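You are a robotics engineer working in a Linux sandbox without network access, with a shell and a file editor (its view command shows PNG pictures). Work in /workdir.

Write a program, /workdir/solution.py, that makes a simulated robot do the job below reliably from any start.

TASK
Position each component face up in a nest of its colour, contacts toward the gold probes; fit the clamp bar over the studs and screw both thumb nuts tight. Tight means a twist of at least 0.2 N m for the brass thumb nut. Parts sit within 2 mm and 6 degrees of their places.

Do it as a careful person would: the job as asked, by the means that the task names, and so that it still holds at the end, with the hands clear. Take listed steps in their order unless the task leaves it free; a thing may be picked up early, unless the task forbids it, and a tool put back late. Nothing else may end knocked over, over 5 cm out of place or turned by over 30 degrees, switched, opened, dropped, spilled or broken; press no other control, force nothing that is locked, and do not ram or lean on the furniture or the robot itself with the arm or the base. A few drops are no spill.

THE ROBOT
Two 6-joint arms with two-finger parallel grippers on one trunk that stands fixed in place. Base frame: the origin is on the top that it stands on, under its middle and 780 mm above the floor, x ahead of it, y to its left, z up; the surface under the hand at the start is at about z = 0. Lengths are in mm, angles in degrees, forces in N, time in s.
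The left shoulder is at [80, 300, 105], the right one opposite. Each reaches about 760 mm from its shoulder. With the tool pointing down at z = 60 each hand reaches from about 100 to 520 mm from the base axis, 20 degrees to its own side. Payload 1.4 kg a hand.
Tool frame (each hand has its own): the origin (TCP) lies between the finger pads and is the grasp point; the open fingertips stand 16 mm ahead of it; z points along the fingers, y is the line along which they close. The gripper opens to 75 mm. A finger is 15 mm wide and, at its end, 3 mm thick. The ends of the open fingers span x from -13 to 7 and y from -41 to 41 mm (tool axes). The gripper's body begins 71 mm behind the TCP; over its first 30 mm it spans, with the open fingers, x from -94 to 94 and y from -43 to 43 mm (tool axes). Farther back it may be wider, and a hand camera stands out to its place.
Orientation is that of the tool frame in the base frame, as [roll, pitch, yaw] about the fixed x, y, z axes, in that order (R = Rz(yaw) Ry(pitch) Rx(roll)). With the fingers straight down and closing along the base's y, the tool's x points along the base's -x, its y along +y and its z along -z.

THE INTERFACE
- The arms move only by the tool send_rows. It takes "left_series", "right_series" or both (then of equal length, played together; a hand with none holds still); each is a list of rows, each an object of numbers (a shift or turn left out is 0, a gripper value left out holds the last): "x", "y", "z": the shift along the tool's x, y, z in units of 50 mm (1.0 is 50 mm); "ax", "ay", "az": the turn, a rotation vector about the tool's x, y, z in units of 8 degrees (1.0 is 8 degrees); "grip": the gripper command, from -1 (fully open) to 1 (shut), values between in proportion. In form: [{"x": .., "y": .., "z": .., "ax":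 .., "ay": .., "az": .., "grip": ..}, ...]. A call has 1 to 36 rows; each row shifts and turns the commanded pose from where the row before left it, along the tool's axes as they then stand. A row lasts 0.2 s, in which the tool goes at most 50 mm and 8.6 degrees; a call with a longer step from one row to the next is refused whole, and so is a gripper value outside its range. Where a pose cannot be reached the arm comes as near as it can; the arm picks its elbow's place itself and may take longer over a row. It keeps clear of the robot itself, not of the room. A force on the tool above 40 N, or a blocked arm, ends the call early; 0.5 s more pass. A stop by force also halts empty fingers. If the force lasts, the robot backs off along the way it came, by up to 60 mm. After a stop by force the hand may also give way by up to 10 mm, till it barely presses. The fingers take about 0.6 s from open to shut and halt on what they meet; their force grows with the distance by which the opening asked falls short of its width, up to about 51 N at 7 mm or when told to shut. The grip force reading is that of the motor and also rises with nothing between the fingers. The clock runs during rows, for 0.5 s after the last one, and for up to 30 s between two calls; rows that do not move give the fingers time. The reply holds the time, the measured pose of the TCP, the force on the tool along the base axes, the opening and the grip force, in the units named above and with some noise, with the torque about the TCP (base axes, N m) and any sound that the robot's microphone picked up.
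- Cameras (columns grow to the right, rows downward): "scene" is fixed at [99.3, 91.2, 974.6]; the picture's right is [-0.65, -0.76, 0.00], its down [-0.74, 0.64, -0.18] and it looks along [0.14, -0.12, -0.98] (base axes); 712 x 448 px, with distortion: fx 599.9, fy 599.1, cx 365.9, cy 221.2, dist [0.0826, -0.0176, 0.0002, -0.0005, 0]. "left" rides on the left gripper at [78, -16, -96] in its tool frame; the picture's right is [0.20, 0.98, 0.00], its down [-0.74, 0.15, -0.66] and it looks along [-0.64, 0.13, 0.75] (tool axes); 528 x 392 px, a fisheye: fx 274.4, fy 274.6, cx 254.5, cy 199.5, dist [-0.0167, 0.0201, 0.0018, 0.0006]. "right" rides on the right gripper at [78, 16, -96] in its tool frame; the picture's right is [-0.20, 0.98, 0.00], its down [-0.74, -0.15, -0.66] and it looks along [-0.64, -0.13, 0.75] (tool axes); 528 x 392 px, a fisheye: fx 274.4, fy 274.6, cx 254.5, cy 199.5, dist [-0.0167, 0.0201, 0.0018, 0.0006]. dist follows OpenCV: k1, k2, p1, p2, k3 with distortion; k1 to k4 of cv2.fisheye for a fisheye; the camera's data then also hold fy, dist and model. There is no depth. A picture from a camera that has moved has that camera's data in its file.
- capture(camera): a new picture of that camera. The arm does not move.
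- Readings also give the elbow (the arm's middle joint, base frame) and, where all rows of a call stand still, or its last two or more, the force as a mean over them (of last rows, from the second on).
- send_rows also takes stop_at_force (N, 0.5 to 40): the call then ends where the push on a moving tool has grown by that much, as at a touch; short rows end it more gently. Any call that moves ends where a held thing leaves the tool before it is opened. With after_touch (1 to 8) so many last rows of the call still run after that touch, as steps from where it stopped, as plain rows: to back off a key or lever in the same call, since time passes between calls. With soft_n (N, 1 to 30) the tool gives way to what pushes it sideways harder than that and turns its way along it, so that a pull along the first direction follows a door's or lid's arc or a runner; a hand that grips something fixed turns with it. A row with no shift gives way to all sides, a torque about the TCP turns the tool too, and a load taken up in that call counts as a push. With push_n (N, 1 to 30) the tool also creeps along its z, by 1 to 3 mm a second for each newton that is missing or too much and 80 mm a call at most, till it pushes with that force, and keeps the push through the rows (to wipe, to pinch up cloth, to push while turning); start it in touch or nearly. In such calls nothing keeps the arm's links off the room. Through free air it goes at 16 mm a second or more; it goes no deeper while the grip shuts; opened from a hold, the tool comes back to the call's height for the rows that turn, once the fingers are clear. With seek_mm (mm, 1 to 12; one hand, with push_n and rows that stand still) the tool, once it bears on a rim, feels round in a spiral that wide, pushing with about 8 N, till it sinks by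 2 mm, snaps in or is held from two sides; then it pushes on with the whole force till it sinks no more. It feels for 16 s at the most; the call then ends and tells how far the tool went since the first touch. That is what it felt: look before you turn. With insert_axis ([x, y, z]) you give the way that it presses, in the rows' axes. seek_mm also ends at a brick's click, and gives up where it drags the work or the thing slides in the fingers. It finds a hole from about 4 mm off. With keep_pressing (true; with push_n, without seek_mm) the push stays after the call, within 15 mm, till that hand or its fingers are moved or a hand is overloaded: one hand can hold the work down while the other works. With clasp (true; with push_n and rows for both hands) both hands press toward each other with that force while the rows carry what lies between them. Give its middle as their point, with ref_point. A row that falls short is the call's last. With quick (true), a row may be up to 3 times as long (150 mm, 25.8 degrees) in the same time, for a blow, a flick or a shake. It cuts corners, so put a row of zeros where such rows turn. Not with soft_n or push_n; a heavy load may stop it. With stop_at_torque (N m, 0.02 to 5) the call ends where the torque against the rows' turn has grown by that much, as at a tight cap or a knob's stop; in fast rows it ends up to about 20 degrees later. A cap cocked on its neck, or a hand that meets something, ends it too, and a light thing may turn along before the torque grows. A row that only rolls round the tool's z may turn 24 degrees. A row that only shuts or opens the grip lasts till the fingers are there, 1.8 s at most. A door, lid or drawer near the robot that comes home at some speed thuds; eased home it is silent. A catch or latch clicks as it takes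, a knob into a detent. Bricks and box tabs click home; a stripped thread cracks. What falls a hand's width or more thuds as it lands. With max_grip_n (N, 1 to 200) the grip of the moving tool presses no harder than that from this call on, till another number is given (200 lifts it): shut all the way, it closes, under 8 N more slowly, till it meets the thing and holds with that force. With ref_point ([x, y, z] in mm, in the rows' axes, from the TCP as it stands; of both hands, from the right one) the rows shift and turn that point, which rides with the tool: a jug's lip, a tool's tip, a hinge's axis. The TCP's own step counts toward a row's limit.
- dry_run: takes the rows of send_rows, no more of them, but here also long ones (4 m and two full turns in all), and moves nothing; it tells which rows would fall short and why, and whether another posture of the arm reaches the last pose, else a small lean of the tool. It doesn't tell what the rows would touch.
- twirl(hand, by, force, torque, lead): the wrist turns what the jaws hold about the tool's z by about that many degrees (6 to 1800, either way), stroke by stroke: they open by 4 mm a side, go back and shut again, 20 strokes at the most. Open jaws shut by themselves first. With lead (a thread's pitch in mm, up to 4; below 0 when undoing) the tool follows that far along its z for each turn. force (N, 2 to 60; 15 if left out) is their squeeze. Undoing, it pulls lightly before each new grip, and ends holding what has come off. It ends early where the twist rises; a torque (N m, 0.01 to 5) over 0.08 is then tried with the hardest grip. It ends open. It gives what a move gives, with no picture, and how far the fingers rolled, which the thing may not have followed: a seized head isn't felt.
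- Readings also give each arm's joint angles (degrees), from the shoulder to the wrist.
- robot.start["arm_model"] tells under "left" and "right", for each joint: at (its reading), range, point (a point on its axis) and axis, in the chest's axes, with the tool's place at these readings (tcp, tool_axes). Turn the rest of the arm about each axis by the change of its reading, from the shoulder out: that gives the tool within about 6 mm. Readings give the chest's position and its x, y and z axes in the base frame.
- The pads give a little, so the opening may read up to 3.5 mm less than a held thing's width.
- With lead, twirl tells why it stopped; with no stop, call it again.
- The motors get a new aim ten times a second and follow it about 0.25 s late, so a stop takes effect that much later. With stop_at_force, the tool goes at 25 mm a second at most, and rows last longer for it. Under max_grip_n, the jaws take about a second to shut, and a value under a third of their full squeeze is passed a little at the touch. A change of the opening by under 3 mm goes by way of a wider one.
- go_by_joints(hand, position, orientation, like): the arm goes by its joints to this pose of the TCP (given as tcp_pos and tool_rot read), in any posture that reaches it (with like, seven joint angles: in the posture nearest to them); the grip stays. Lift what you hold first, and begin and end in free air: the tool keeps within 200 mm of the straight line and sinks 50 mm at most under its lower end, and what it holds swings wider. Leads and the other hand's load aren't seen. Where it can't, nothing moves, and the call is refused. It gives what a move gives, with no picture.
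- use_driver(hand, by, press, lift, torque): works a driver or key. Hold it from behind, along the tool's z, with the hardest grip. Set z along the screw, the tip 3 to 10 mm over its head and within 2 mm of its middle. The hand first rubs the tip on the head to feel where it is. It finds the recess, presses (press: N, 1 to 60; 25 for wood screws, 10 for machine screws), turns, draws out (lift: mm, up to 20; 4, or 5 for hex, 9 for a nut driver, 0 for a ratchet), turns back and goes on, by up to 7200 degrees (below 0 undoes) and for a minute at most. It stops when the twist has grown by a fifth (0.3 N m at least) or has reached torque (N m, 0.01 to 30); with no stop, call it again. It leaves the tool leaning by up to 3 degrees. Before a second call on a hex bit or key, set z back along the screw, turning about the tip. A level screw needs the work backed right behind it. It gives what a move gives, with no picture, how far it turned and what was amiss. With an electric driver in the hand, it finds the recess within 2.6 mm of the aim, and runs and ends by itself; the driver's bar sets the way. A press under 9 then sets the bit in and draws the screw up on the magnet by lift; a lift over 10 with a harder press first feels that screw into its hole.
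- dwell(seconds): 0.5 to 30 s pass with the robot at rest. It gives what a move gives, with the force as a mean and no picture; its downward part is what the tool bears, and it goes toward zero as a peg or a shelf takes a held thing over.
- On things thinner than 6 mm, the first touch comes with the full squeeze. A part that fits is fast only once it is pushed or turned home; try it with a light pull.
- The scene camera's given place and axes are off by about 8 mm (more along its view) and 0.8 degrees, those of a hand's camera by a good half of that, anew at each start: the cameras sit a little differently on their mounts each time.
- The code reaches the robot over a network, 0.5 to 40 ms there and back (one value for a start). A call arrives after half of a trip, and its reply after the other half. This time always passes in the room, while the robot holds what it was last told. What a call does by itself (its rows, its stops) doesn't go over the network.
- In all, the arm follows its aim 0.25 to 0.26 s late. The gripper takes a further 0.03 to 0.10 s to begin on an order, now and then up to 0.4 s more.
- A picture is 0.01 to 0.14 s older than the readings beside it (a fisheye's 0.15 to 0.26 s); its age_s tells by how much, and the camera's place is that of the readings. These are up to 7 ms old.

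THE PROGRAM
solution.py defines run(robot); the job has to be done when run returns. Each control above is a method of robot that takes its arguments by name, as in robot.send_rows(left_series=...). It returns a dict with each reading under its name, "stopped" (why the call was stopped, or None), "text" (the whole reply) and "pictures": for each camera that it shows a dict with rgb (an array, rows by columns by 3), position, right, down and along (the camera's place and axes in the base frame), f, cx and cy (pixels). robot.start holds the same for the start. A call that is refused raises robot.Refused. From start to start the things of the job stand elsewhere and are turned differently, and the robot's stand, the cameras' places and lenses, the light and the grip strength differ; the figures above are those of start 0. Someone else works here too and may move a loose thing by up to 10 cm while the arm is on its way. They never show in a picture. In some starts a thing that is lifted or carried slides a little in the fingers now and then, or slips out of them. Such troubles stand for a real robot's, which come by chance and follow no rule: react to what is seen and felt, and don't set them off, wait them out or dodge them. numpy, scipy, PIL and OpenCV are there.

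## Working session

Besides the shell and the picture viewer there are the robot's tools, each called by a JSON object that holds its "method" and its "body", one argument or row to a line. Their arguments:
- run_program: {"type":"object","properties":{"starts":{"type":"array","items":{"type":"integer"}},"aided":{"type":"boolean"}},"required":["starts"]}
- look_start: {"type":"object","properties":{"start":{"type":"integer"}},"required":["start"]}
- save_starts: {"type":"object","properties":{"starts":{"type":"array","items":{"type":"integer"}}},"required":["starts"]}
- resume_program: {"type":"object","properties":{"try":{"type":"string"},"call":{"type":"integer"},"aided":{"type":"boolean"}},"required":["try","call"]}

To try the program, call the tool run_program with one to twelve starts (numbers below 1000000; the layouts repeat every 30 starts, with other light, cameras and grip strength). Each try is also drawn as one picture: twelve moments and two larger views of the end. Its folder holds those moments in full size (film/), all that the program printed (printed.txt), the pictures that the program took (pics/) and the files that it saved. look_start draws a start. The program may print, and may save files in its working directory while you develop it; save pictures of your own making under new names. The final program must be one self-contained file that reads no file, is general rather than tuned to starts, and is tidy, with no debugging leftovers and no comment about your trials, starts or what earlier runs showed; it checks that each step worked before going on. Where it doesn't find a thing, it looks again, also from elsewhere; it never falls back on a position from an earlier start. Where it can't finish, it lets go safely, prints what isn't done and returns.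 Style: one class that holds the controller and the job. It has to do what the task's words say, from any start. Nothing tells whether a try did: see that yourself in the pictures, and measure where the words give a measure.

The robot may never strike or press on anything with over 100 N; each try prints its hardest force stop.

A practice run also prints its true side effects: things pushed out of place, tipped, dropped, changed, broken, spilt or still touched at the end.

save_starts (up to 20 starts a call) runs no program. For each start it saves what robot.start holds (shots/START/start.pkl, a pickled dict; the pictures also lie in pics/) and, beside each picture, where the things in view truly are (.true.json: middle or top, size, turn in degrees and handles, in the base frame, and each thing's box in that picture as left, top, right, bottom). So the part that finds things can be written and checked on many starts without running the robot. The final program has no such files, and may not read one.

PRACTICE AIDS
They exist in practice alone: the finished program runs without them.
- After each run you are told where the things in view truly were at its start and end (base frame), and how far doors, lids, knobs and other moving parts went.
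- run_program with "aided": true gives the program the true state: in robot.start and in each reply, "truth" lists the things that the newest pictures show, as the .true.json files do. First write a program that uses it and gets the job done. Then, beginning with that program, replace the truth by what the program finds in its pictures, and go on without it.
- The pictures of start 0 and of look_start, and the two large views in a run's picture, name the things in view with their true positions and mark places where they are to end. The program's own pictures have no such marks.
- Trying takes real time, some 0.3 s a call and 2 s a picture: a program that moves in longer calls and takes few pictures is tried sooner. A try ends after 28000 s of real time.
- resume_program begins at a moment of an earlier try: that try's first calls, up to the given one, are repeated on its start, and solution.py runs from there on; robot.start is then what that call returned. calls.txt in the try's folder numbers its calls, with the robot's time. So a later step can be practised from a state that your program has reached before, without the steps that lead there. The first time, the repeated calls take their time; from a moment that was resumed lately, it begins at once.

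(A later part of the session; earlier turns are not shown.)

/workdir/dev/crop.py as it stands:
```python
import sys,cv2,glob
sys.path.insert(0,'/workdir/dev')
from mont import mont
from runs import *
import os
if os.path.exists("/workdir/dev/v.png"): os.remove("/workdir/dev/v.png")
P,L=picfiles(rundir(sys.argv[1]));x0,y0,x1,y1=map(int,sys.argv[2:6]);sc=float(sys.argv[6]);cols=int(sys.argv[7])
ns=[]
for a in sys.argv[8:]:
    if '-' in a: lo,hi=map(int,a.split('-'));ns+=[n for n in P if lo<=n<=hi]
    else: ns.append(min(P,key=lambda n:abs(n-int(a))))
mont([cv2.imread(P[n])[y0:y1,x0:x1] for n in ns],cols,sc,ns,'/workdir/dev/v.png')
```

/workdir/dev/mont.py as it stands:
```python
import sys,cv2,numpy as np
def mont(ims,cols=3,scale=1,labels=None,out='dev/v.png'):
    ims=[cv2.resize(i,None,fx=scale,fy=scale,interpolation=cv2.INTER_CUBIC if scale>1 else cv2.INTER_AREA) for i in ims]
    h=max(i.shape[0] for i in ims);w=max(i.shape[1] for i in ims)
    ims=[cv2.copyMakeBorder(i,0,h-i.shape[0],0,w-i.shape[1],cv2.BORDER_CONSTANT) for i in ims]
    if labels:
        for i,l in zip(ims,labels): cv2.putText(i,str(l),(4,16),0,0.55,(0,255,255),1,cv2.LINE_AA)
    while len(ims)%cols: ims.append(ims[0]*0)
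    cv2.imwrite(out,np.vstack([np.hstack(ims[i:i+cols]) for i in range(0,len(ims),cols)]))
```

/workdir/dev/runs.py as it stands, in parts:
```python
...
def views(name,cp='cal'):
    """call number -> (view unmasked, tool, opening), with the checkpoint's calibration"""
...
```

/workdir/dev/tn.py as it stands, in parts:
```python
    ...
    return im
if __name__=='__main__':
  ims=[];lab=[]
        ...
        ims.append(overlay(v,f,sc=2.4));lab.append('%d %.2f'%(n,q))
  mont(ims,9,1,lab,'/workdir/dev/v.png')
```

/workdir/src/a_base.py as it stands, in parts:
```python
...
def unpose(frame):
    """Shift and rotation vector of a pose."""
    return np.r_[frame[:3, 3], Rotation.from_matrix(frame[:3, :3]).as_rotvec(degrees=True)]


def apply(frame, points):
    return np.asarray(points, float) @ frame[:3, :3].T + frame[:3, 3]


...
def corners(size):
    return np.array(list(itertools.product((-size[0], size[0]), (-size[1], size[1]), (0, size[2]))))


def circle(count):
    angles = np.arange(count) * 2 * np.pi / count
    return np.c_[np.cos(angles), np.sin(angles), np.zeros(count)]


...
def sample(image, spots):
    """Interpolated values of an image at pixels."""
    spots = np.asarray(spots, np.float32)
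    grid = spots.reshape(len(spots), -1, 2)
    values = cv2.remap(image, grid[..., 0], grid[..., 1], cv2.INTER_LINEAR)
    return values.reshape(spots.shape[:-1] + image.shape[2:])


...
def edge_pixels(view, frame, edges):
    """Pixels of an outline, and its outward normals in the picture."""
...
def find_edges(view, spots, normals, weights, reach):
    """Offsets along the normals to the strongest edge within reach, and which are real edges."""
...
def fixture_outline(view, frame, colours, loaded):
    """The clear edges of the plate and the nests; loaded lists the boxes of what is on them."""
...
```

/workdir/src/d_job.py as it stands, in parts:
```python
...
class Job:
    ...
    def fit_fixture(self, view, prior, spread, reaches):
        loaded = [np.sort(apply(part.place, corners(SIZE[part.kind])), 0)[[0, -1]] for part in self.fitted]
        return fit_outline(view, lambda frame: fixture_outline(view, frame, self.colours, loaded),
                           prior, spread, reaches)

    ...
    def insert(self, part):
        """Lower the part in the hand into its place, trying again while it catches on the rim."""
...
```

```bash
cd /workdir && awk -F'[][ ]' '$2>=232' runs/018_start3/out.txt | grep -v "settle\|cand\|dry" | cut -c1-170 | sed -n 1,210p
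```

```text
[232 250]    fixture [-0.64  0.14  0.83  0.01 -0.02 -0.09] 0.9 193
[232 250]   check red component [-0.81  0.22 -0.79  0.66  0.58 -0.74] 0.96
[232 250] CHECKPOINT s232
[235 253]    fixture [-0.5  -0.12  0.52  0.19  0.15 -0.1 ] 0.87 186
[235 253]   check red component [ 0.7  -0.23 -0.56 -1.37 -3.85  0.01] 0.96
[235 253]    fixture [-0.5  -0.12  0.52  0.19  0.15 -0.1 ] 0.87 186
[235 253]   check blue component [-0.29  0.37  0.41  0.56  0.17 -0.3 ] 0.95
[235 253]    fixture [-0.5  -0.12  0.52  0.19  0.15 -0.1 ] 0.87 186
[235 253]   check blue component [-0.28 -0.68  1.14 -1.25 -2.57 -0.89] 0.95
[235 253]    fixture [-0.5  -0.12  0.52  0.19  0.15 -0.1 ] 0.87 186
[235 253]   check yellow component [ 0.6   0.37  0.82  0.89 -1.59  0.24] 0.94
[235 253]    fixture [-0.5  -0.12  0.52  0.19  0.15 -0.1 ] 0.87 186
[235 253]   check yellow component [-0.15 -0.7   0.77 -1.34 -2.76 -1.98] 0.97
[235 253]    fixture [-0.5  -0.12  0.52  0.19  0.15 -0.1 ] 0.87 186
[235 253]   check red component [-0.04  1.68  1.59  1.72 -0.29 -0.44] 0.95
[235 253] CHECKPOINT s235
[235 253] FIT clamp bar
[235 253]   scene guesses [([351.0, 355.0], 1.0)]
[237 256]   lookout [350.61 355.44   3.13] left
[238 256]   plan [('l', 0, 0, 0, 0, 32, 0.2, 20, 15), ('l', 180, 0, 0, 0, 30, 0.23, 20, 11), ('l', 180, 15, 0, 0, 36, 0.28, None, -27), ('l', 0, -15, 0, 0, 27, 0.34, None
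[239 256]   chosen ('l', 0, 0, 0, 0, 32, 0.2, 20, 15)
[241 260]   pick 23.5 [344.85 356.07   2.47   0.4   -0.32  89.71] 0.97 [  0.19  -2.06 -70.05   0.07   0.49   0.56]
[243 261]   pick 9.5 [344.82 355.86   2.13   0.38  -0.24  89.78] 0.91 [ -0.99  -0.78 -26.74   0.52   0.36   0.02]
[245 262]   pick 0.0 [344.49 355.09   2.82   0.61  -0.2   89.67] 0.89 [-1.03 -0.64 -8.79  0.31  0.52 -0.38]
[250 267]   width 39.5 59.8
[253 272]    in hand [-0.43 -0.01  0.38  0.13 -0.55 -0.09] [-0.43 -0.01  0.38  0.13 -0.55 -0.09] 0.904 39.5
[253 272]    fixture [ 0.02  0.11  0.28  0.5  -0.17 -0.17] 0.92 95
[255 273]    in hand [ 0.   -0.   -0.04  0.    0.03  0.04] [ 0.   -0.   -0.04  0.    0.03  0.04] 0.904 39.5
[255 273]    fixture [-0.4   0.06  0.04  0.55 -0.14 -0.12] 0.87 87
[256 274]     at [-0.62 -0.03 30.74  0.52  0.13 -0.37] [0.3, 0.7, -1.9]
[257 274]    in hand [-1.88 -0.29  0.78  0.11 -0.26 -0.  ] [-1.88 -0.29  0.78  0.11 -0.26 -0.  ] 0.8 39.5
[257 274]    fixture [-0.92 -0.14  0.3   0.45  0.07 -0.16] 0.85 76
[258 275]     at [ 1.02 -0.48 28.26 -0.03  0.07 -0.02] [0.1, 0.0, -1.4]
[259 276]     at [-0.42  0.14 24.3   0.17  0.09  0.28] [1.1, -1.7, -0.8]
[260 277]     at [-0.14  0.19 19.08 -0.23  0.03  0.09] [-0.1, -0.2, -1.2]
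[260 277]     at [-0.14  0.19 19.08 -0.23  0.03  0.09] [-0.1, -0.2, -1.2]
[261 277]    in hand [-0.93 -0.15  0.42 -0.1  -0.09  0.  ] [-0.93 -0.15  0.42 -0.1  -0.09  0.  ] 0.816 39.5
[261 277]    fixture [-0.17  0.49  0.11  0.18  0.14  0.04] 0.88 91
[261 277]     at [-1.89 -0.82 19.68 -0.06 -0.12 -0.11] [-0.1, -0.2, -1.2]
[262 278]     at [-1.87 -0.27  5.27  0.02 -0.   -0.32] [-0.5, -0.2, -1.3]
[262 278]     at [-1.87 -0.27  5.27  0.02 -0.   -0.32] [-0.5, -0.2, -1.3]
[263 278]    in hand [-0.49  0.13 -0.46 -0.08 -0.52 -0.29] [-0.49  0.13 -0.46 -0.08 -0.52 -0.29] 0.711 39.5
[263 278]    fixture [-0.18  0.47 -0.03  0.36  0.23  0.07] 0.86 86
[263 278]     at [-2.4  -0.    4.94 -0.25 -0.61 -0.63] [-0.5, -0.2, -1.3]
[264 280]     at [-1.93  0.1   1.41 -0.38  0.28 -0.32] [-3.3, 0.3, 2.2]
[264 280]   WIGGLE 2.0
[265 282]     at [-1.96  0.07  1.27 -0.49  0.37 -0.32] [-1.3, -1.6, 2.0]
[265 282]   WIGGLE 3.5
[267 284]    in hand [ 0.56  0.35 -0.76  0.06 -1.79 -0.09] [ 0.56  0.35 -0.76  0.06 -1.79 -0.09] 0.714 39.5
[267 284]    fixture [ 0.37  0.35 -0.18  0.21  0.04  0.11] 0.88 90
[267 284]     at [-2.02  0.15  0.41 -0.42 -1.06 -0.23] [-0.6, -0.5, 2.2]
[270 287]    fixture [-0.64  1.18  0.13  0.27  0.28  0.01] 0.88 113
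[270 287]   check clamp bar [-1.84  0.21  0.22 -0.41 -1.4  -0.3 ] 0.66
[270 287] CHECKPOINT s270
[270 287] FIT thumb nut
[270 287]   scene guesses [([225.0, 195.0], 0.87), ([358.0, 215.0], 0.84), ([618.0, 304.0], 0.61)]
[273 290]   lookout [225.07 195.18   1.46] left
[289 290]   plan [('l', 60, 0, 0, 0, 30, 0.01, 20, 44), ('l', 30, 0, 0, 0, 31, 0.03, 20, 40), ('l', 270, 0, 0, 0, 32, 0.05, 20, 37), ('l', 240, 0, 0, 0, 31, 0.05, 20, 37)
[290 290]   chosen ('l', 60, 0, 0, 0, 30, 0.01, 20, 44)
[292 299]   pick 25.5 [223.24 196.98  -3.72   1.17  -1.22  56.7 ] 0.96 [ -3.07  -3.22 -71.93   0.89   1.57  -2.96]
[294 300]   pick 11.5 [221.75 194.74  -1.15  -0.17  -1.14  58.69] 0.97 [ -1.91  -0.89 -25.18  -0.48   0.86   1.43]
[296 301]   pick 0.0 [221.88 194.5   -1.35  -0.83  -0.69  58.24] 0.97 [ -0.85   0.46 -11.77  -1.49   0.36   0.1 ]
[298 303]   width 24.6 59.8
[301 308]    in hand [-2.13 -0.02  2.58  1.37 -0.17  2.28] [-2.13 -0.02  2.58  1.37 -0.17  2.28] 0.831 24.6
[301 308]    fixture [-0.52 -1.32  0.62  0.3   0.42 -0.09] 0.82 104
[303 311]    in hand [-0.26 -0.06 -0.21 -0.03  1.54  0.03] [-0.26 -0.06 -0.21 -0.03  1.54  0.03] 0.979 24.6
[303 311]    fixture [-0.1  -0.3   0.29  0.34  0.33  0.32] 0.8 79
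[304 313]     at [ 0.32  0.35 19.98  0.08  0.7  -0.12] [1.4, -1.7, 0.5]
[305 313]    in hand [-0.17  0.03  0.09 -0.03  0.71  0.02] [-0.17  0.03  0.09 -0.03  0.71  0.02] 0.98 24.6
[305 313]    fixture [-0.28 -0.59  0.4   0.4   0.36  0.17] 0.84 83
[306 314]     at [ 0.38  1.02 17.64  0.42  0.01 -0.15] [1.5, -0.5, 0.4]
[307 315]     at [-0.68  0.5  15.62  0.32 -0.01 -0.25] [0.9, 0.0, 0.2]
[308 316]     at [-0.96  0.61  7.93 -0.27 -0.17  0.03] [0.7, -1.9, 2.5]
[308 316]     at [-0.96  0.61  7.93 -0.27 -0.17  0.03] [0.7, -1.9, 2.5]
[309 316]    in hand [-0.54 -0.08  0.16 -0.05  2.1  -0.02] [-0.54 -0.08  0.16 -0.05  2.1  -0.02] 0.981 24.6
[309 316]    fixture [ 0.05 -0.46  0.57  0.08  0.2   0.23] 0.85 76
[309 316]     at [-1.69  0.2   8.13 -0.    2.08 -0.05] [0.7, -1.9, 2.5]
[312 319]    fixture [ 0.02 -0.52  0.46  0.1   0.36  0.09] 0.82 92
[312 319]   check thumb nut [-1.59 -0.11  3.68 -0.25  1.53 -0.76] 0.96
[337 319]   yaws left [ 96. -96.]
[340 324]    fixture [-0.31 -1.04  0.42 -0.02  0.11  0.01] 0.87 83
[340 324]   gap [-0.02  0.01  7.09] 0.94 [ 2.99 -0.11 37.01]
[343 332]    turned [-0.7, -0.4, 6.4] [0.14, 0.19, 0.01] 24.8
[345 333]    fixture [ 0.88 -2.3   1.41 -0.43 -0.5   0.23] 0.96 73
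[345 333]   gap [0.01 0.02 5.54] 0.93 [ 0.66 -0.15 27.29]
[348 347]    turned [-2.1, -1.8, 3.8] [-0.3, -0.19, 0.06] 24.6
[350 348]    fixture [ 0.35 -2.39  0.99 -0.39 -0.24  0.1 ] 0.94 75
[350 348]   gap [0.01 0.02 4.96] 0.94 [-1.77  0.03 23.9 ]
[353 361]    turned [-1.4, -0.6, 4.1] [-0.19, -0.14, 0.0] 24.2
[355 362]    fixture [ 0.51 -2.45  1.32 -0.48 -0.3   0.24] 0.92 72
[355 362]   gap [0.01 0.03 4.68] 0.93 [-0.01  0.52 23.82]
[358 375]    turned [-0.7, -0.5, 3.6] [-0.13, -0.16, 0.02] 24.6
[360 376]    fixture [ 0.71 -2.46  1.18 -0.49 -0.3   0.28] 0.95 73
[360 376]   gap [0.01 0.02 4.16] 0.94 [-0.61  0.82 22.91]
[363 389]    turned [-1.5, 0.7, 2.9] [-0.3, -0.13, 0.07] 24.6
[365 390]    fixture [ 0.41 -2.45  1.22 -0.46 -0.31  0.23] 0.95 75
[365 390]   gap [0.01 0.01 3.63] 0.93 [-1.12  0.41 24.1 ]
[368 403]    turned [-1.8, 0.4, 4.4] [-0.25, -0.24, 0.01] 24.2
[370 404]    fixture [-0.17 -2.65  1.88 -0.41 -0.42  0.05] 0.96 76
[370 404]   gap [0.   0.02 3.08] 0.94 [-0.59  0.8  24.92]
[373 417]    turned [-1.3, -0.7, 3.4] [-0.19, -0.17, 0.03] 24.8
[375 418]    fixture [ 0.36 -2.45  1.19 -0.49 -0.34  0.3 ] 0.94 75
[375 418]   gap [0.01 0.03 2.46] 0.94 [-1.72  0.44 24.45]
[378 431]    turned [-1.4, -0.4, 4.5] [-0.16, -0.04, 0.04] 24.6
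[380 432]    fixture [ 0.41 -2.73  1.46 -0.44 -0.41  0.23] 0.97 76
[380 432]   gap [-0.    0.03  1.84] 0.94 [-1.17  1.41 25.3 ]
[383 446]    turned [-2.0, 0.0, 3.7] [-0.24, -0.21, 0.01] 24.4
[385 446]    fixture [ 0.87 -2.32  1.25 -0.41 -0.24  0.26] 0.95 76
[385 446]   gap [0.01 0.01 1.43] 0.93 [-2.28  0.15 23.3 ]
[388 460]    turned [-3.2, 0.3, 3.6] [-0.45, -0.24, -0.01] 24.8
[390 461]    fixture [ 0.49 -2.69  1.19 -0.4  -0.37  0.25] 0.96 76
[390 461]   gap [ 0.01 -0.    0.7 ] 0.94 [-1.92  0.28 24.36]
[393 474]    turned [-2.7, 1.4, 3.5] [-0.55, -0.14, 0.05] 24.5
[395 475]    fixture [ 0.32 -2.5   1.24 -0.37 -0.28  0.23] 0.95 76
[395 475]   gap [-0.01  0.04  0.29] 0.94 [-1.87  0.57 25.2 ]
[398 486] STOP stopped in row 12 (left hand): the torque grew by the amount asked; the commanded pose is now the measured one []
[407 495]   twist [0.0, 0.13, 0.18, 0.36, 0.27, 0.28, 0.36, 0.39, 0.42, 0.54]
[407 495]    turned [1.7, 1.3, 0.2] [-0.11, 0.38, 0.54] 24.2
[409 496]    fixture [ 0.34 -2.14  0.86 -0.09  0.03  0.06] 0.93 69
[409 496]   gap [0.04 0.04 0.05] 0.92 [ 0.02  0.26 24.78]
[409 496] CHECKPOINT s409
[409 496] FIT thumb nut
[409 496]   scene guesses [([358.0, 215.0], 0.84), ([618.0, 304.0], 0.61)]
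[413 500]   lookout [358.08 215.03   1.48] left
[421 500]   plan [('l', 240, 0, 0, 0, 31, 0.13, 20, 26), ('l', 0, 0, 0, 0, 30, 0.17, 20, 19), ('l', 330, 0, 0, 0, 30, 0.17, 20, 19), ('l', 30, 0, 0, 0, 30, 0.2, 20, 15)]
[422 500]   chosen ('l', 240, 0, 0, 0, 31, 0.13, 20, 26)
[424 508]   pick 25.5 [ 354.72  213.52   -2.26   -0.31   -1.1  -119.22] 0.98 [  1.29  -0.23 -69.04   0.83   0.68   0.42]
[426 509]   pick 11.5 [ 354.48  215.19    0.46    1.58    1.92 -118.74] 0.97 [  0.82   0.85 -26.98  -1.06  -1.86   1.08]
[428 510]   pick 0.0 [ 354.97  215.41    0.59    2.77    0.08 -118.96] 0.97 [  0.09   0.92 -11.28   0.95  -1.94  -0.34]
[430 513]   width 24.6 59.8
[433 516]    in hand [-0.31 -0.16  0.41  0.51  0.24  0.15] [-0.31 -0.16  0.41  0.51  0.24  0.15] 0.959 24.6
[433 516]    fixture [ 1.53 -3.34  0.   -0.54  0.11  2.4 ] 0.58 45
[433 516] TROUBLE tightening a thumb nut the fixture is not where it was
[436 524] scene [228.4  107.11   0.     0.     0.    -0.89]
[437 524]   spot [210. 200.   0.  -0.  -0. -90.]
[439 530]   blocked 0.0
[443 535] FIT thumb nut
[446 539]   lookout [209.09 200.5    1.15] left
[454 539]   plan [('l', 60, 0, 0, 0, 29, 0.0, 20, 45), ('l', 30, 0, 0, 0, 31, 0.0, 20, 44), ('l', 270, 0, 0, 0, 31, 0.01, 20, 44), ('l', 0, 0, 0, 0, 32, 0.01, 20, 43)]
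[455 539]   chosen ('l', 60, 0, 0, 0, 29, 0.0, 20, 45)
[457 548]   pick 25.5 [209.9  202.64  -4.02   0.18  -1.82  58.38] 0.95 [ -0.15  -5.81 -72.33  -0.52   1.43  -1.37]
[459 549]   pick 11.5 [208.94 201.15  -1.33   0.17  -1.79  59.22] 0.96 [ -3.22  -0.52 -25.52  -0.5    1.43   0.07]
[461 550]   pick 0.0 [207.94 200.18  -1.37  -0.12  -0.59  61.07] 0.97 [-1.52 -0.06 -9.99 -0.75  0.47  2.43]
[464 554]   width 24.5 59.8
[468 564]    in hand [-0.33 -0.14  0.87  0.15  0.03  0.04] [-0.33 -0.14  0.87  0.15  0.03  0.04] 0.964 24.5
[468 564]    fixture [ 1.81 -1.13  0.61 -0.4  -0.28  1.9 ] 0.47 36
[468 564] TROUBLE tightening a thumb nut the fixture is not where it was
[471 572] scene [228.23 107.11   0.     0.     0.    -0.86]
[472 572]   spot [250. 200.   0.  -0.  -0. -90.]
[474 578]   blocked 0.0
[478 583] FIT thumb nut
[481 587]   lookout [249.38 199.34   0.61] left
[489 587]   plan [('l', 60, 0, 0, 0, 31, 0.0, 20, 45), ('l', 270, 0, 0, 0, 32, 0.01, 20, 44), ('l', 0, 0, 0, 0, 32, 0.01, 20, 43), ('l', 30, 0, 0, 0, 32, 0.01, 20, 43)]
[490 587]   chosen ('l', 60, 0, 0, 0, 31, 0.0, 20, 45)
[492 596]   pick 25.5 [249.04 202.12  -4.67   0.93  -0.14  57.33] 0.95 [  1.06  -2.07 -72.44   0.91   0.36  -2.02]
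[494 598]   pick 11.5 [248.15 200.39  -2.42   0.42  -0.8   56.32] 0.97 [ -2.29   1.36 -26.65  -0.21   0.86  -1.83]
[496 599]   pick 0.0 [248.18 199.17  -1.04  -0.7   -1.69  58.64] 0.97 [ -2.98  -0.78 -11.74  -1.35   1.08   1.69]
[500 603]   width 24.5 59.3
[504 613]    in hand [-1.42 -0.21  1.75  0.3   0.06  0.07] [-1.42 -0.21  1.75  0.3   0.06  0.07] 0.962 24.5
[504 613]    fixture [ 1.49 -1.23 -0.06 -0.04 -0.05  2.1 ] 0.5 37
[504 613] TROUBLE tightening a thumb nut the fixture is not where it was
[507 621] scene [228.25 106.8    0.     0.     0.    -0.64]
[508 621]   spot [210. 200.   0.  -0.  -0. -90.]
[510 627]   blocked 0.0
[514 632] FIT thumb nut
[517 636]   lookout [210.1  200.71   1.57] left
[525 636]   plan [('l', 60, 0, 0, 0, 29, 0.0, 20, 45), ('l', 30, 0, 0, 0, 31, 0.0, 20, 44), ('l', 270, 0, 0, 0, 31, 0.01, 20, 44), ('l', 0, 0, 0, 0, 32, 0.01, 20, 43)]
[526 636]   chosen ('l', 60, 0, 0, 0, 29, 0.0, 20, 45)
[528 645]   pick 25.5 [210.39 203.27  -4.96   0.41  -1.32  57.4 ] 0.95 [ -0.66  -4.27 -72.12  -0.12   1.04  -2.15]
[530 646]   pick 11.5 [209.48 201.15  -1.01  -0.12  -0.75  54.73] 0.96 [ -3.57  -0.73 -26.3   -0.36   0.58  -3.22]
[532 648]   pick 0.0 [208.72 199.97  -1.43  -0.47  -0.58  55.85] 0.97 [ -1.58   0.88 -10.31  -0.9    0.26   1.  ]
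[534 650]   width 24.6 59.9
[538 660]    in hand [-0.62 -0.15  1.59  0.4   0.36  0.03] [-0.62 -0.15  1.59  0.4   0.36  0.03] 0.966 24.6
[538 660]    fixture [ 1.63 -1.8  -0.22 -0.15 -0.08  1.99] 0.46 35
[538 660] TROUBLE tightening a thumb nut the fixture is not where it was
[541 668] scene [228.25 106.97   0.     0.     0.    -0.82]
[542 668]   spot [210. 200.   0.  -0.  -0. -90.]
[544 674]   blocked 0.0
[548 679] FIT thumb nut
[551 683]   lookout [210.28 199.41   0.96] left
[559 683]   plan [('l', 60, 0, 0, 0, 29, 0.0, 20, 45), ('l', 30, 0, 0, 0, 31, 0.0, 20, 44), ('l', 270, 0, 0, 0, 31, 0.01, 20, 44), ('l', 0, 0, 0, 0, 31, 0.01, 20, 43)]
[560 683]   chosen ('l', 60, 0, 0, 0, 29, 0.0, 20, 45)
[562 692]   pick 25.5 [211.26 202.33  -4.28   0.58  -1.33  56.65] 0.95 [  0.38  -3.03 -71.86   0.1    0.91  -2.6 ]
[564 694]   pick 11.5 [210.23 200.25  -0.7    0.24  -0.87  52.83] 0.97 [ -2.77   0.33 -25.07   0.07   0.71  -4.42]
[566 695]   pick 0.0 [209.37 199.03  -0.95  -0.37  -1.32  53.61] 0.97 [ -2.8    0.16 -10.55  -1.35   1.01   0.47]
[568 697]   width 24.8 60.4
[572 707]    in hand [-0.34 -0.14  1.17  0.17  1.12  0.07] [-0.34 -0.14  1.17  0.17  1.12  0.07] 0.962 24.8
[572 707]    fixture [ 3.75  2.53  4.04  0.49 -1.13  0.25] 0.69 53
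[574 709]    in hand [ 0.41  0.16 -0.46  0.12 -0.48  0.04] [ 0.41  0.16 -0.46  0.12 -0.48  0.04] 0.965 24.8
[574 709]    fixture [ 4.17  1.13  1.71  1.67 -0.69  0.56] 0.68 69
[575 710]     at [-0.7  -1.16 18.43 -0.41 -0.14 -0.1 ] [0.1, 0.7, -0.6]
[576 710]    in hand [ 0.33 -0.35  0.69 -0.68 -3.08 -1.71] [ 0.33 -0.35  0.69 -0.68 -3.08 -1.71] 0.869 24.8
[576 710]    fixture [ 0.35  0.46 -0.56  0.14 -0.02  0.02] 0.79 84
[577 714]     at [-0.45  2.15 17.15 -0.08 -0.33  0.22] [1.7, -1.1, 0.1]
[578 715]     at [ 0.2  -0.17 17.28 -0.06  0.19  0.11] [0.7, -0.2, -0.5]
[579 716]     at [-0.1  -0.16  8.23  0.36  0.15  0.1 ] [1.0, -2.0, 1.3]
[579 716]     at [-0.1  -0.16  8.23  0.36  0.15  0.1 ] [1.0, -2.0, 1.3]
[580 716]    in hand [ 0.51  0.12  2.42  0.81 -9.15  2.18] [ 0.51  0.12  2.42  0.81 -9.15  2.18] 0.831 24.9
[580 716]    fixture [ 3.03  0.96  1.94  1.15 -0.79  0.86] 0.52 55
[580 716] TROUBLE tightening a thumb nut the fixture is not where it was
[584 728] scene [228.25 106.91   0.     0.     0.     0.98]
[585 728]   spot [210. 200.   0.  -0.  -0. -90.]
[587 734]   blocked 0.0
[591 739] FIT thumb nut
[594 743]   lookout [209.41 199.39   4.82] left
[602 743]   plan [('l', 150, 0, 0, 0, 29, 0.0, 20, 45), ('l', 0, 0, 0, 0, 31, 0.0, 20, 44), ('l', 120, 0, 0, 0, 30, 0.0, 20, 44), ('l', 90, 0, 0, 0, 31, 0.01, 20, 43)]
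[603 743]   chosen ('l', 150, 0, 0, 0, 29, 0.0, 20, 45)
[605 753]   pick 25.5 [210.15 203.07  -4.76   0.21  -1.95  54.75] 0.95 [ -1.22  -2.76 -71.4   -0.52   1.27  -4.1 ]
[607 754]   pick 11.5 [207.94 201.34  -2.13  -0.29  -0.67  51.8 ] 0.96 [ -0.65  -0.43 -25.44  -0.76   0.51  -3.94]
[609 756]   pick 0.0 [208.19 200.17  -1.48  -0.14  -0.54  52.87] 0.97 [ -0.92  -0.17 -12.34  -0.41   0.4    0.62]
```

```bash
cd /workdir && python3 dev/crop.py 018_start3 0 0 528 392 1 3 301 345 433 468 576 580 && cp dev/v.png dev/v1.png
```

```text
(no output)
```

View /workdir/dev/v1.png

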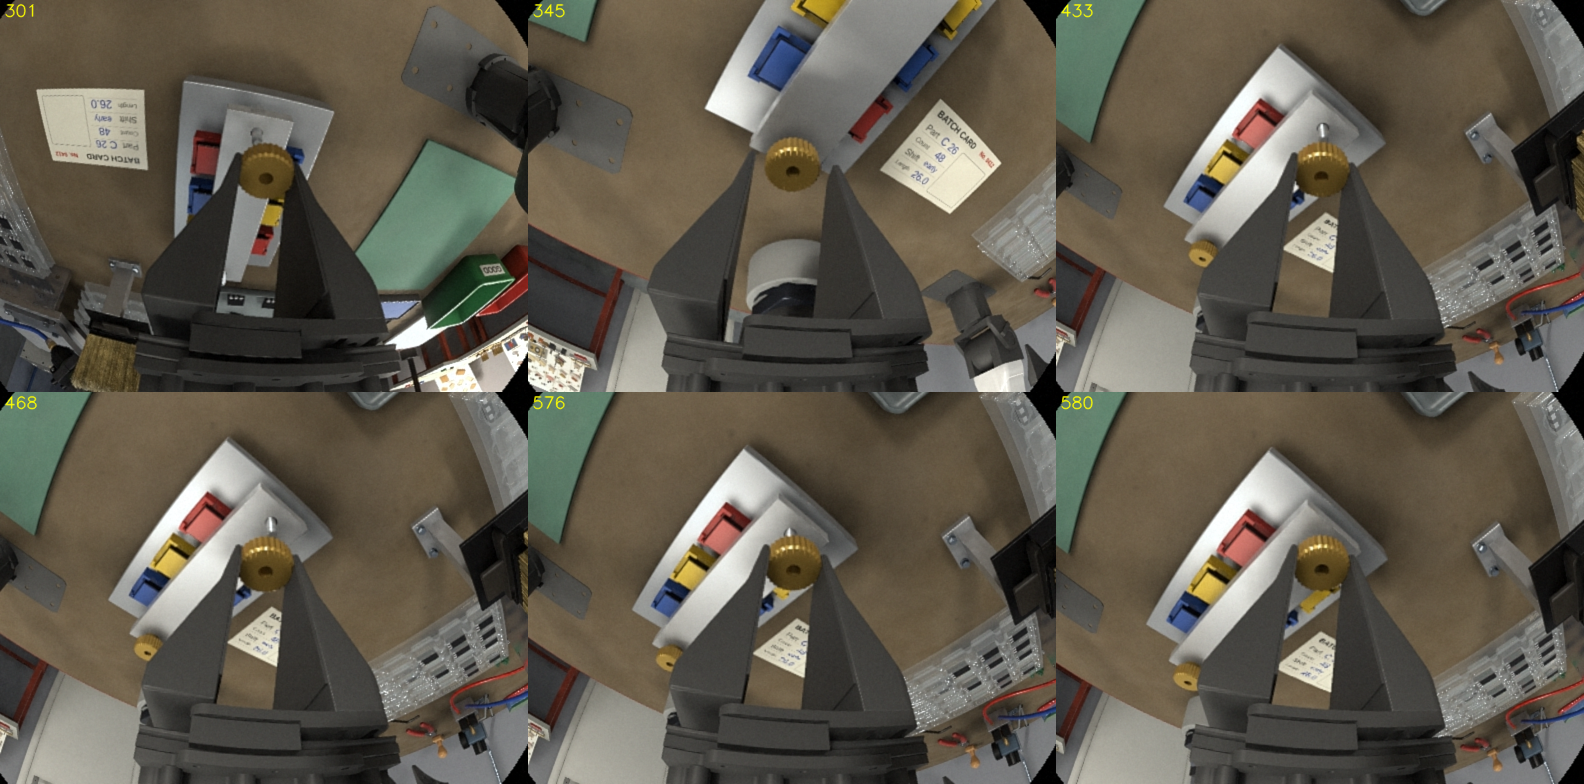

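```bash
cd /workdir && cat dev/lib.py | head -30; cat > dev/tf.py <<'E'
import sys;sys.path.insert(0,'/workdir/dev')
from lib import *
import lib,runs
from mont import mont
def draw(v,f,edges,sc=2.5,box=None):
    im=cv2.resize((v.rgb[...,::-1].clip(0,1)*255).astype(np.uint8),None,fx=sc,fy=sc,interpolation=cv2.INTER_CUBIC)
    s,n=edge_pixels(v,f,edges);sh=sample(v.free,s)>0;s,n,e=s[sh],n[sh],edges[sh]
    o,r=find_edges(v,s,n,e[:,3],2)
    for p,nn,oo,rr in zip(s,n,o,r):
        c=(0,255,0) if rr and abs(oo)<.9 else (0,0,255) if rr else (255,0,255)
        cv2.circle(im,tuple(((p+.5)*sc-.5).round().astype(int).tolist()),1,c,-1)
    c=s.mean(0)*sc
    return cv2.getRectSubPix(im,(int(260*sc),int(240*sc)),(float(c[0]),float(c[1])))
if __name__=='__main__':
    j,V=runs.views(sys.argv[1],sys.argv[2]);ims=[];lab=[]
    for n in map(int,sys.argv[3:]):
        v=V[n].view
        loaded=[np.sort(apply(p.place,corners(SIZE[p.kind])),0)[[0,-1]] for p in j.fitted]
        f,sh,c=j.fit_fixture(v,j.fixture,[1.5,1.5,1.5,.5,.5,.5],(7,4,2))
        print(n,unpose(inv(j.fixture)@f),sh,c)
        ims.append(draw(v,f,fixture_outline(v,f,j.colours,loaded)));lab.append(n)
    mont(ims,2,1,lab,'/workdir/dev/v.png')
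E
python3 dev/tf.py 018_start3 s409 301 433 468 580
```

```text
import glob as _g, pickle, json, time, sys, os
for _f in sorted(_g.glob('/workdir/src/[a-z]_*.py')):
    exec(compile(open(_f).read(), _f, 'exec'))
np.set_printoptions(precision=2,suppress=True,linewidth=200)
301 [-0.38 -1.3   0.47  0.13  0.3  -0.14] 0.7956204379562044 109
433 [-0.56 -1.2  -0.93  0.04  0.12  0.05] 0.6666666666666666 60
468 [-0.19 -0.73 -0.63  0.05 -0.06  0.03] 0.6511627906976745 56
580 [-0.2  -0.43 -0.47  0.12 -0.05  0.2 ] 0.7625 61
```

View /workdir/dev/v.png

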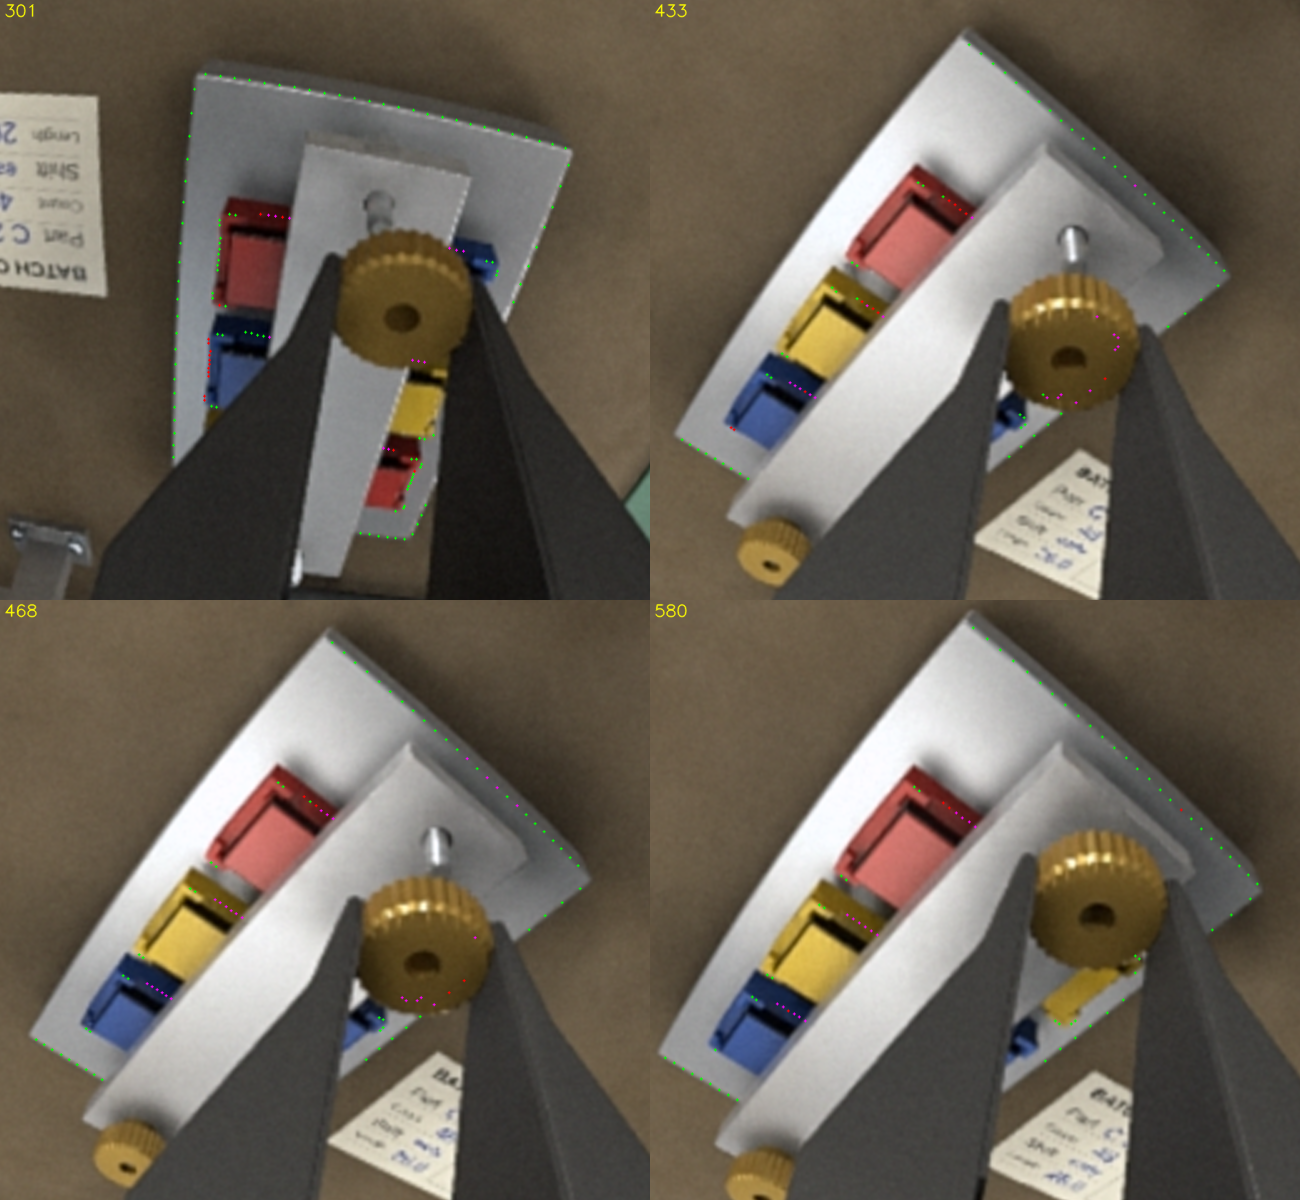

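```bash
cd /workdir && for s in 4 6; do echo == $s; grep "TROUBLE\|STOP\|RETRY\|FIT\|check\|twist\|REFUSED\|real" runs/018_start$s/out.txt | cut -c1-150; done
```

```text
== 4
[7 10] FIT red component
[88 111]   check red component [-0.16  0.17  0.34  0.38 -2.2   1.13] 0.92
[88 111] FIT yellow component
[123 160] TROUBLE seating a yellow component it is no longer where it was seen
[127 167] FIT yellow component
[157 197]   check yellow component [ 0.06  0.26 -0.31  0.14  0.09 -0.29] 0.97
[157 197] FIT yellow component
[185 232]   check yellow component [ 3.01  0.2   1.92 -0.22 -8.1  -1.87] 0.94
[188 235]   check yellow component [ 3.24  0.03  1.28 -0.4  -5.39 -2.05] 0.93
[190 238]   check yellow component [ 3.72  0.35  0.9  -0.12 -8.72 -2.13] 0.98
[190 238] TROUBLE seating a yellow component the yellow component does not sit in its place
[193 244] FIT yellow component
[194 248] STOP stopped in row 17 (right hand): the force on the tool passed its limit at 47 N (the readings are from after the stop); the commanded po
[196 248] REFUSED go_by_joints it found no way there; nothing moved
[250 307]   check yellow component [-0.29 -0.44 -0.23 -0.28  1.36  0.36] 0.95
[250 307] FIT blue component
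[282 357]   check blue component [-0.09 -0.49 -0.09  1.5  -0.45 -0.46] 0.96
[282 357] FIT blue component
[333 428]   check blue component [-0.82  0.44  0.18  0.52  1.19  0.56] 0.93
[333 428] FIT red component
[371 487]   check red component [-0.05  0.21 -0.42 -0.85 -0.21 -0.89] 0.94
[374 490]   check red component [-0.41  0.22  0.49  0.14 -1.51  1.07] 0.94
[374 490]   check yellow component [ 0.05  0.29 -0.14  0.67  0.08 -0.36] 0.98
[374 490]   check yellow component [ 0.61 -0.15 -0.67  0.03 -2.53 -0.1 ] 0.96
[374 490]   check blue component [-0.13 -0.41 -0.3   1.04 -0.48 -0.53] 0.98
[374 490]   check blue component [-1.1   0.23  0.59  1.53  0.48  0.66] 0.95
[374 490]   check red component [-0.17  0.18 -0.5   1.1  -0.32 -1.49] 0.96
[374 490] FIT clamp bar
[431 560]   check clamp bar [-0.84 -0.95 -0.51 -0.   -0.45 -0.09] 0.83
[431 560] FIT thumb nut
[461 596]   check thumb nut [ 2.42 -0.08 -1.18 -0.36 -1.34 -1.93] 0.89
[463 601]   check thumb nut [ 0.33  0.41  2.52  1.07 -0.85 -0.21] 0.8
[465 604]   check thumb nut [-0.19 -0.13  1.29  0.01 -0.6  -1.3 ] 0.82
[465 604] TROUBLE tightening a thumb nut the thumb nut does not sit in its place
[469 611] FIT thumb nut
[478 636] TROUBLE tightening a thumb nut it is no longer where it was seen
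[481 644] FIT thumb nut
[482 647] STOP stopped in row 17 (right hand): the force on the tool passed its limit at 42 N (the readings are from after the stop); the commanded po
[490 658] TROUBLE tightening a thumb nut it lies where no hand can take it
[493 665] FIT thumb nut
[497 668] TROUBLE tightening a thumb nut it lies where no hand can take it
[500 676] FIT thumb nut
[504 679] TROUBLE tightening a thumb nut it lies where no hand can take it
[508 687] FIT thumb nut
[512 690] TROUBLE tightening a thumb nut it lies where no hand can take it
[516 699] real 707 cpu 79
== 6
[7 10] FIT red component
[47 52]   RETRY insert
[57 62]   RETRY insert
[67 73]   RETRY insert
[78 82]   check red component [ 0.    0.41 -0.56  0.56  0.79 -0.15] 0.96
[78 82] FIT blue component
[108 111]   check blue component [ 1.37  0.21 -0.22  0.02 -5.12  1.48] 0.93
[111 115]   check blue component [ 2.58  0.62  1.44  0.43 -6.13  1.82] 0.94
[113 118]   check blue component [ 1.98  0.06  0.07  1.47 -4.95  0.77] 0.95
[113 118] TROUBLE seating a blue component the blue component does not sit in its place
[116 124] FIT blue component
[143 148]   check blue component [ 0.06 -0.31 -0.47  0.92  0.61 -0.42] 0.94
[143 148] FIT blue component
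[172 182]   check blue component [ 0.2   0.09 -0.93 -0.22 -1.4  -0.07] 0.93
[172 182] FIT yellow component
[203 214]   check yellow component [-0.46  0.26 -0.56  0.65  0.64 -1.09] 0.95
[203 214] FIT yellow component
[223 238] TROUBLE seating a yellow component it is not in the fingers
[227 244] FIT yellow component
[253 269]   check yellow component [ 0.16  0.1  -1.49 -1.38 -0.41 -0.48] 0.89
[253 269] FIT red component
[279 300]   RETRY insert
[289 311]   RETRY insert
[299 321]   RETRY insert
[309 332] TROUBLE seating a red component it does not go into its place
[320 349] FIT red component
[347 374]   check red component [ 0.67 -0.2  -0.8  -0.8  -2.39 -0.29] 0.93
[350 378]   check red component [ 0.85  0.93  1.21  0.31 -1.04 -0.44] 0.95
[350 378]   check blue component [ 0.04 -0.42 -0.43 -0.12  2.13  0.13] 0.95
[350 378]   check blue component [-0.24  0.   -0.27 -0.27 -1.71 -0.29] 0.94
[350 378]   check yellow component [-0.16  0.46  0.3   1.18  1.16 -0.98] 0.94
[350 378]   check yellow component [-0.4  -0.08 -0.17 -1.55 -1.06 -0.33] 0.94
[350 378]   check red component [ 0.2  -0.02 -0.04  0.99 -2.1   1.02] 0.95
[350 378] FIT clamp bar
[376 405]   RETRY insert
[386 415]   RETRY insert
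[403 431]   check clamp bar [-1.65 -0.45  0.03 -0.38 -1.25 -0.08] 0.79
[403 431] FIT thumb nut
[425 442] TROUBLE tightening a thumb nut it is no longer where it was seen
[428 447] FIT thumb nut
[449 458] TROUBLE tightening a thumb nut it is no longer where it was seen
[452 464] FIT thumb nut
[473 475] TROUBLE tightening a thumb nut it is no longer where it was seen
[476 480] FIT thumb nut
[499 493] TROUBLE tightening a thumb nut it is no longer where it was seen
[503 500] FIT thumb nut
[524 510] TROUBLE tightening a thumb nut it is no longer where it was seen
[527 516] FIT thumb nut
[550 528] TROUBLE tightening a thumb nut it is no longer where it was seen
[554 535] real 611 cpu 63
```

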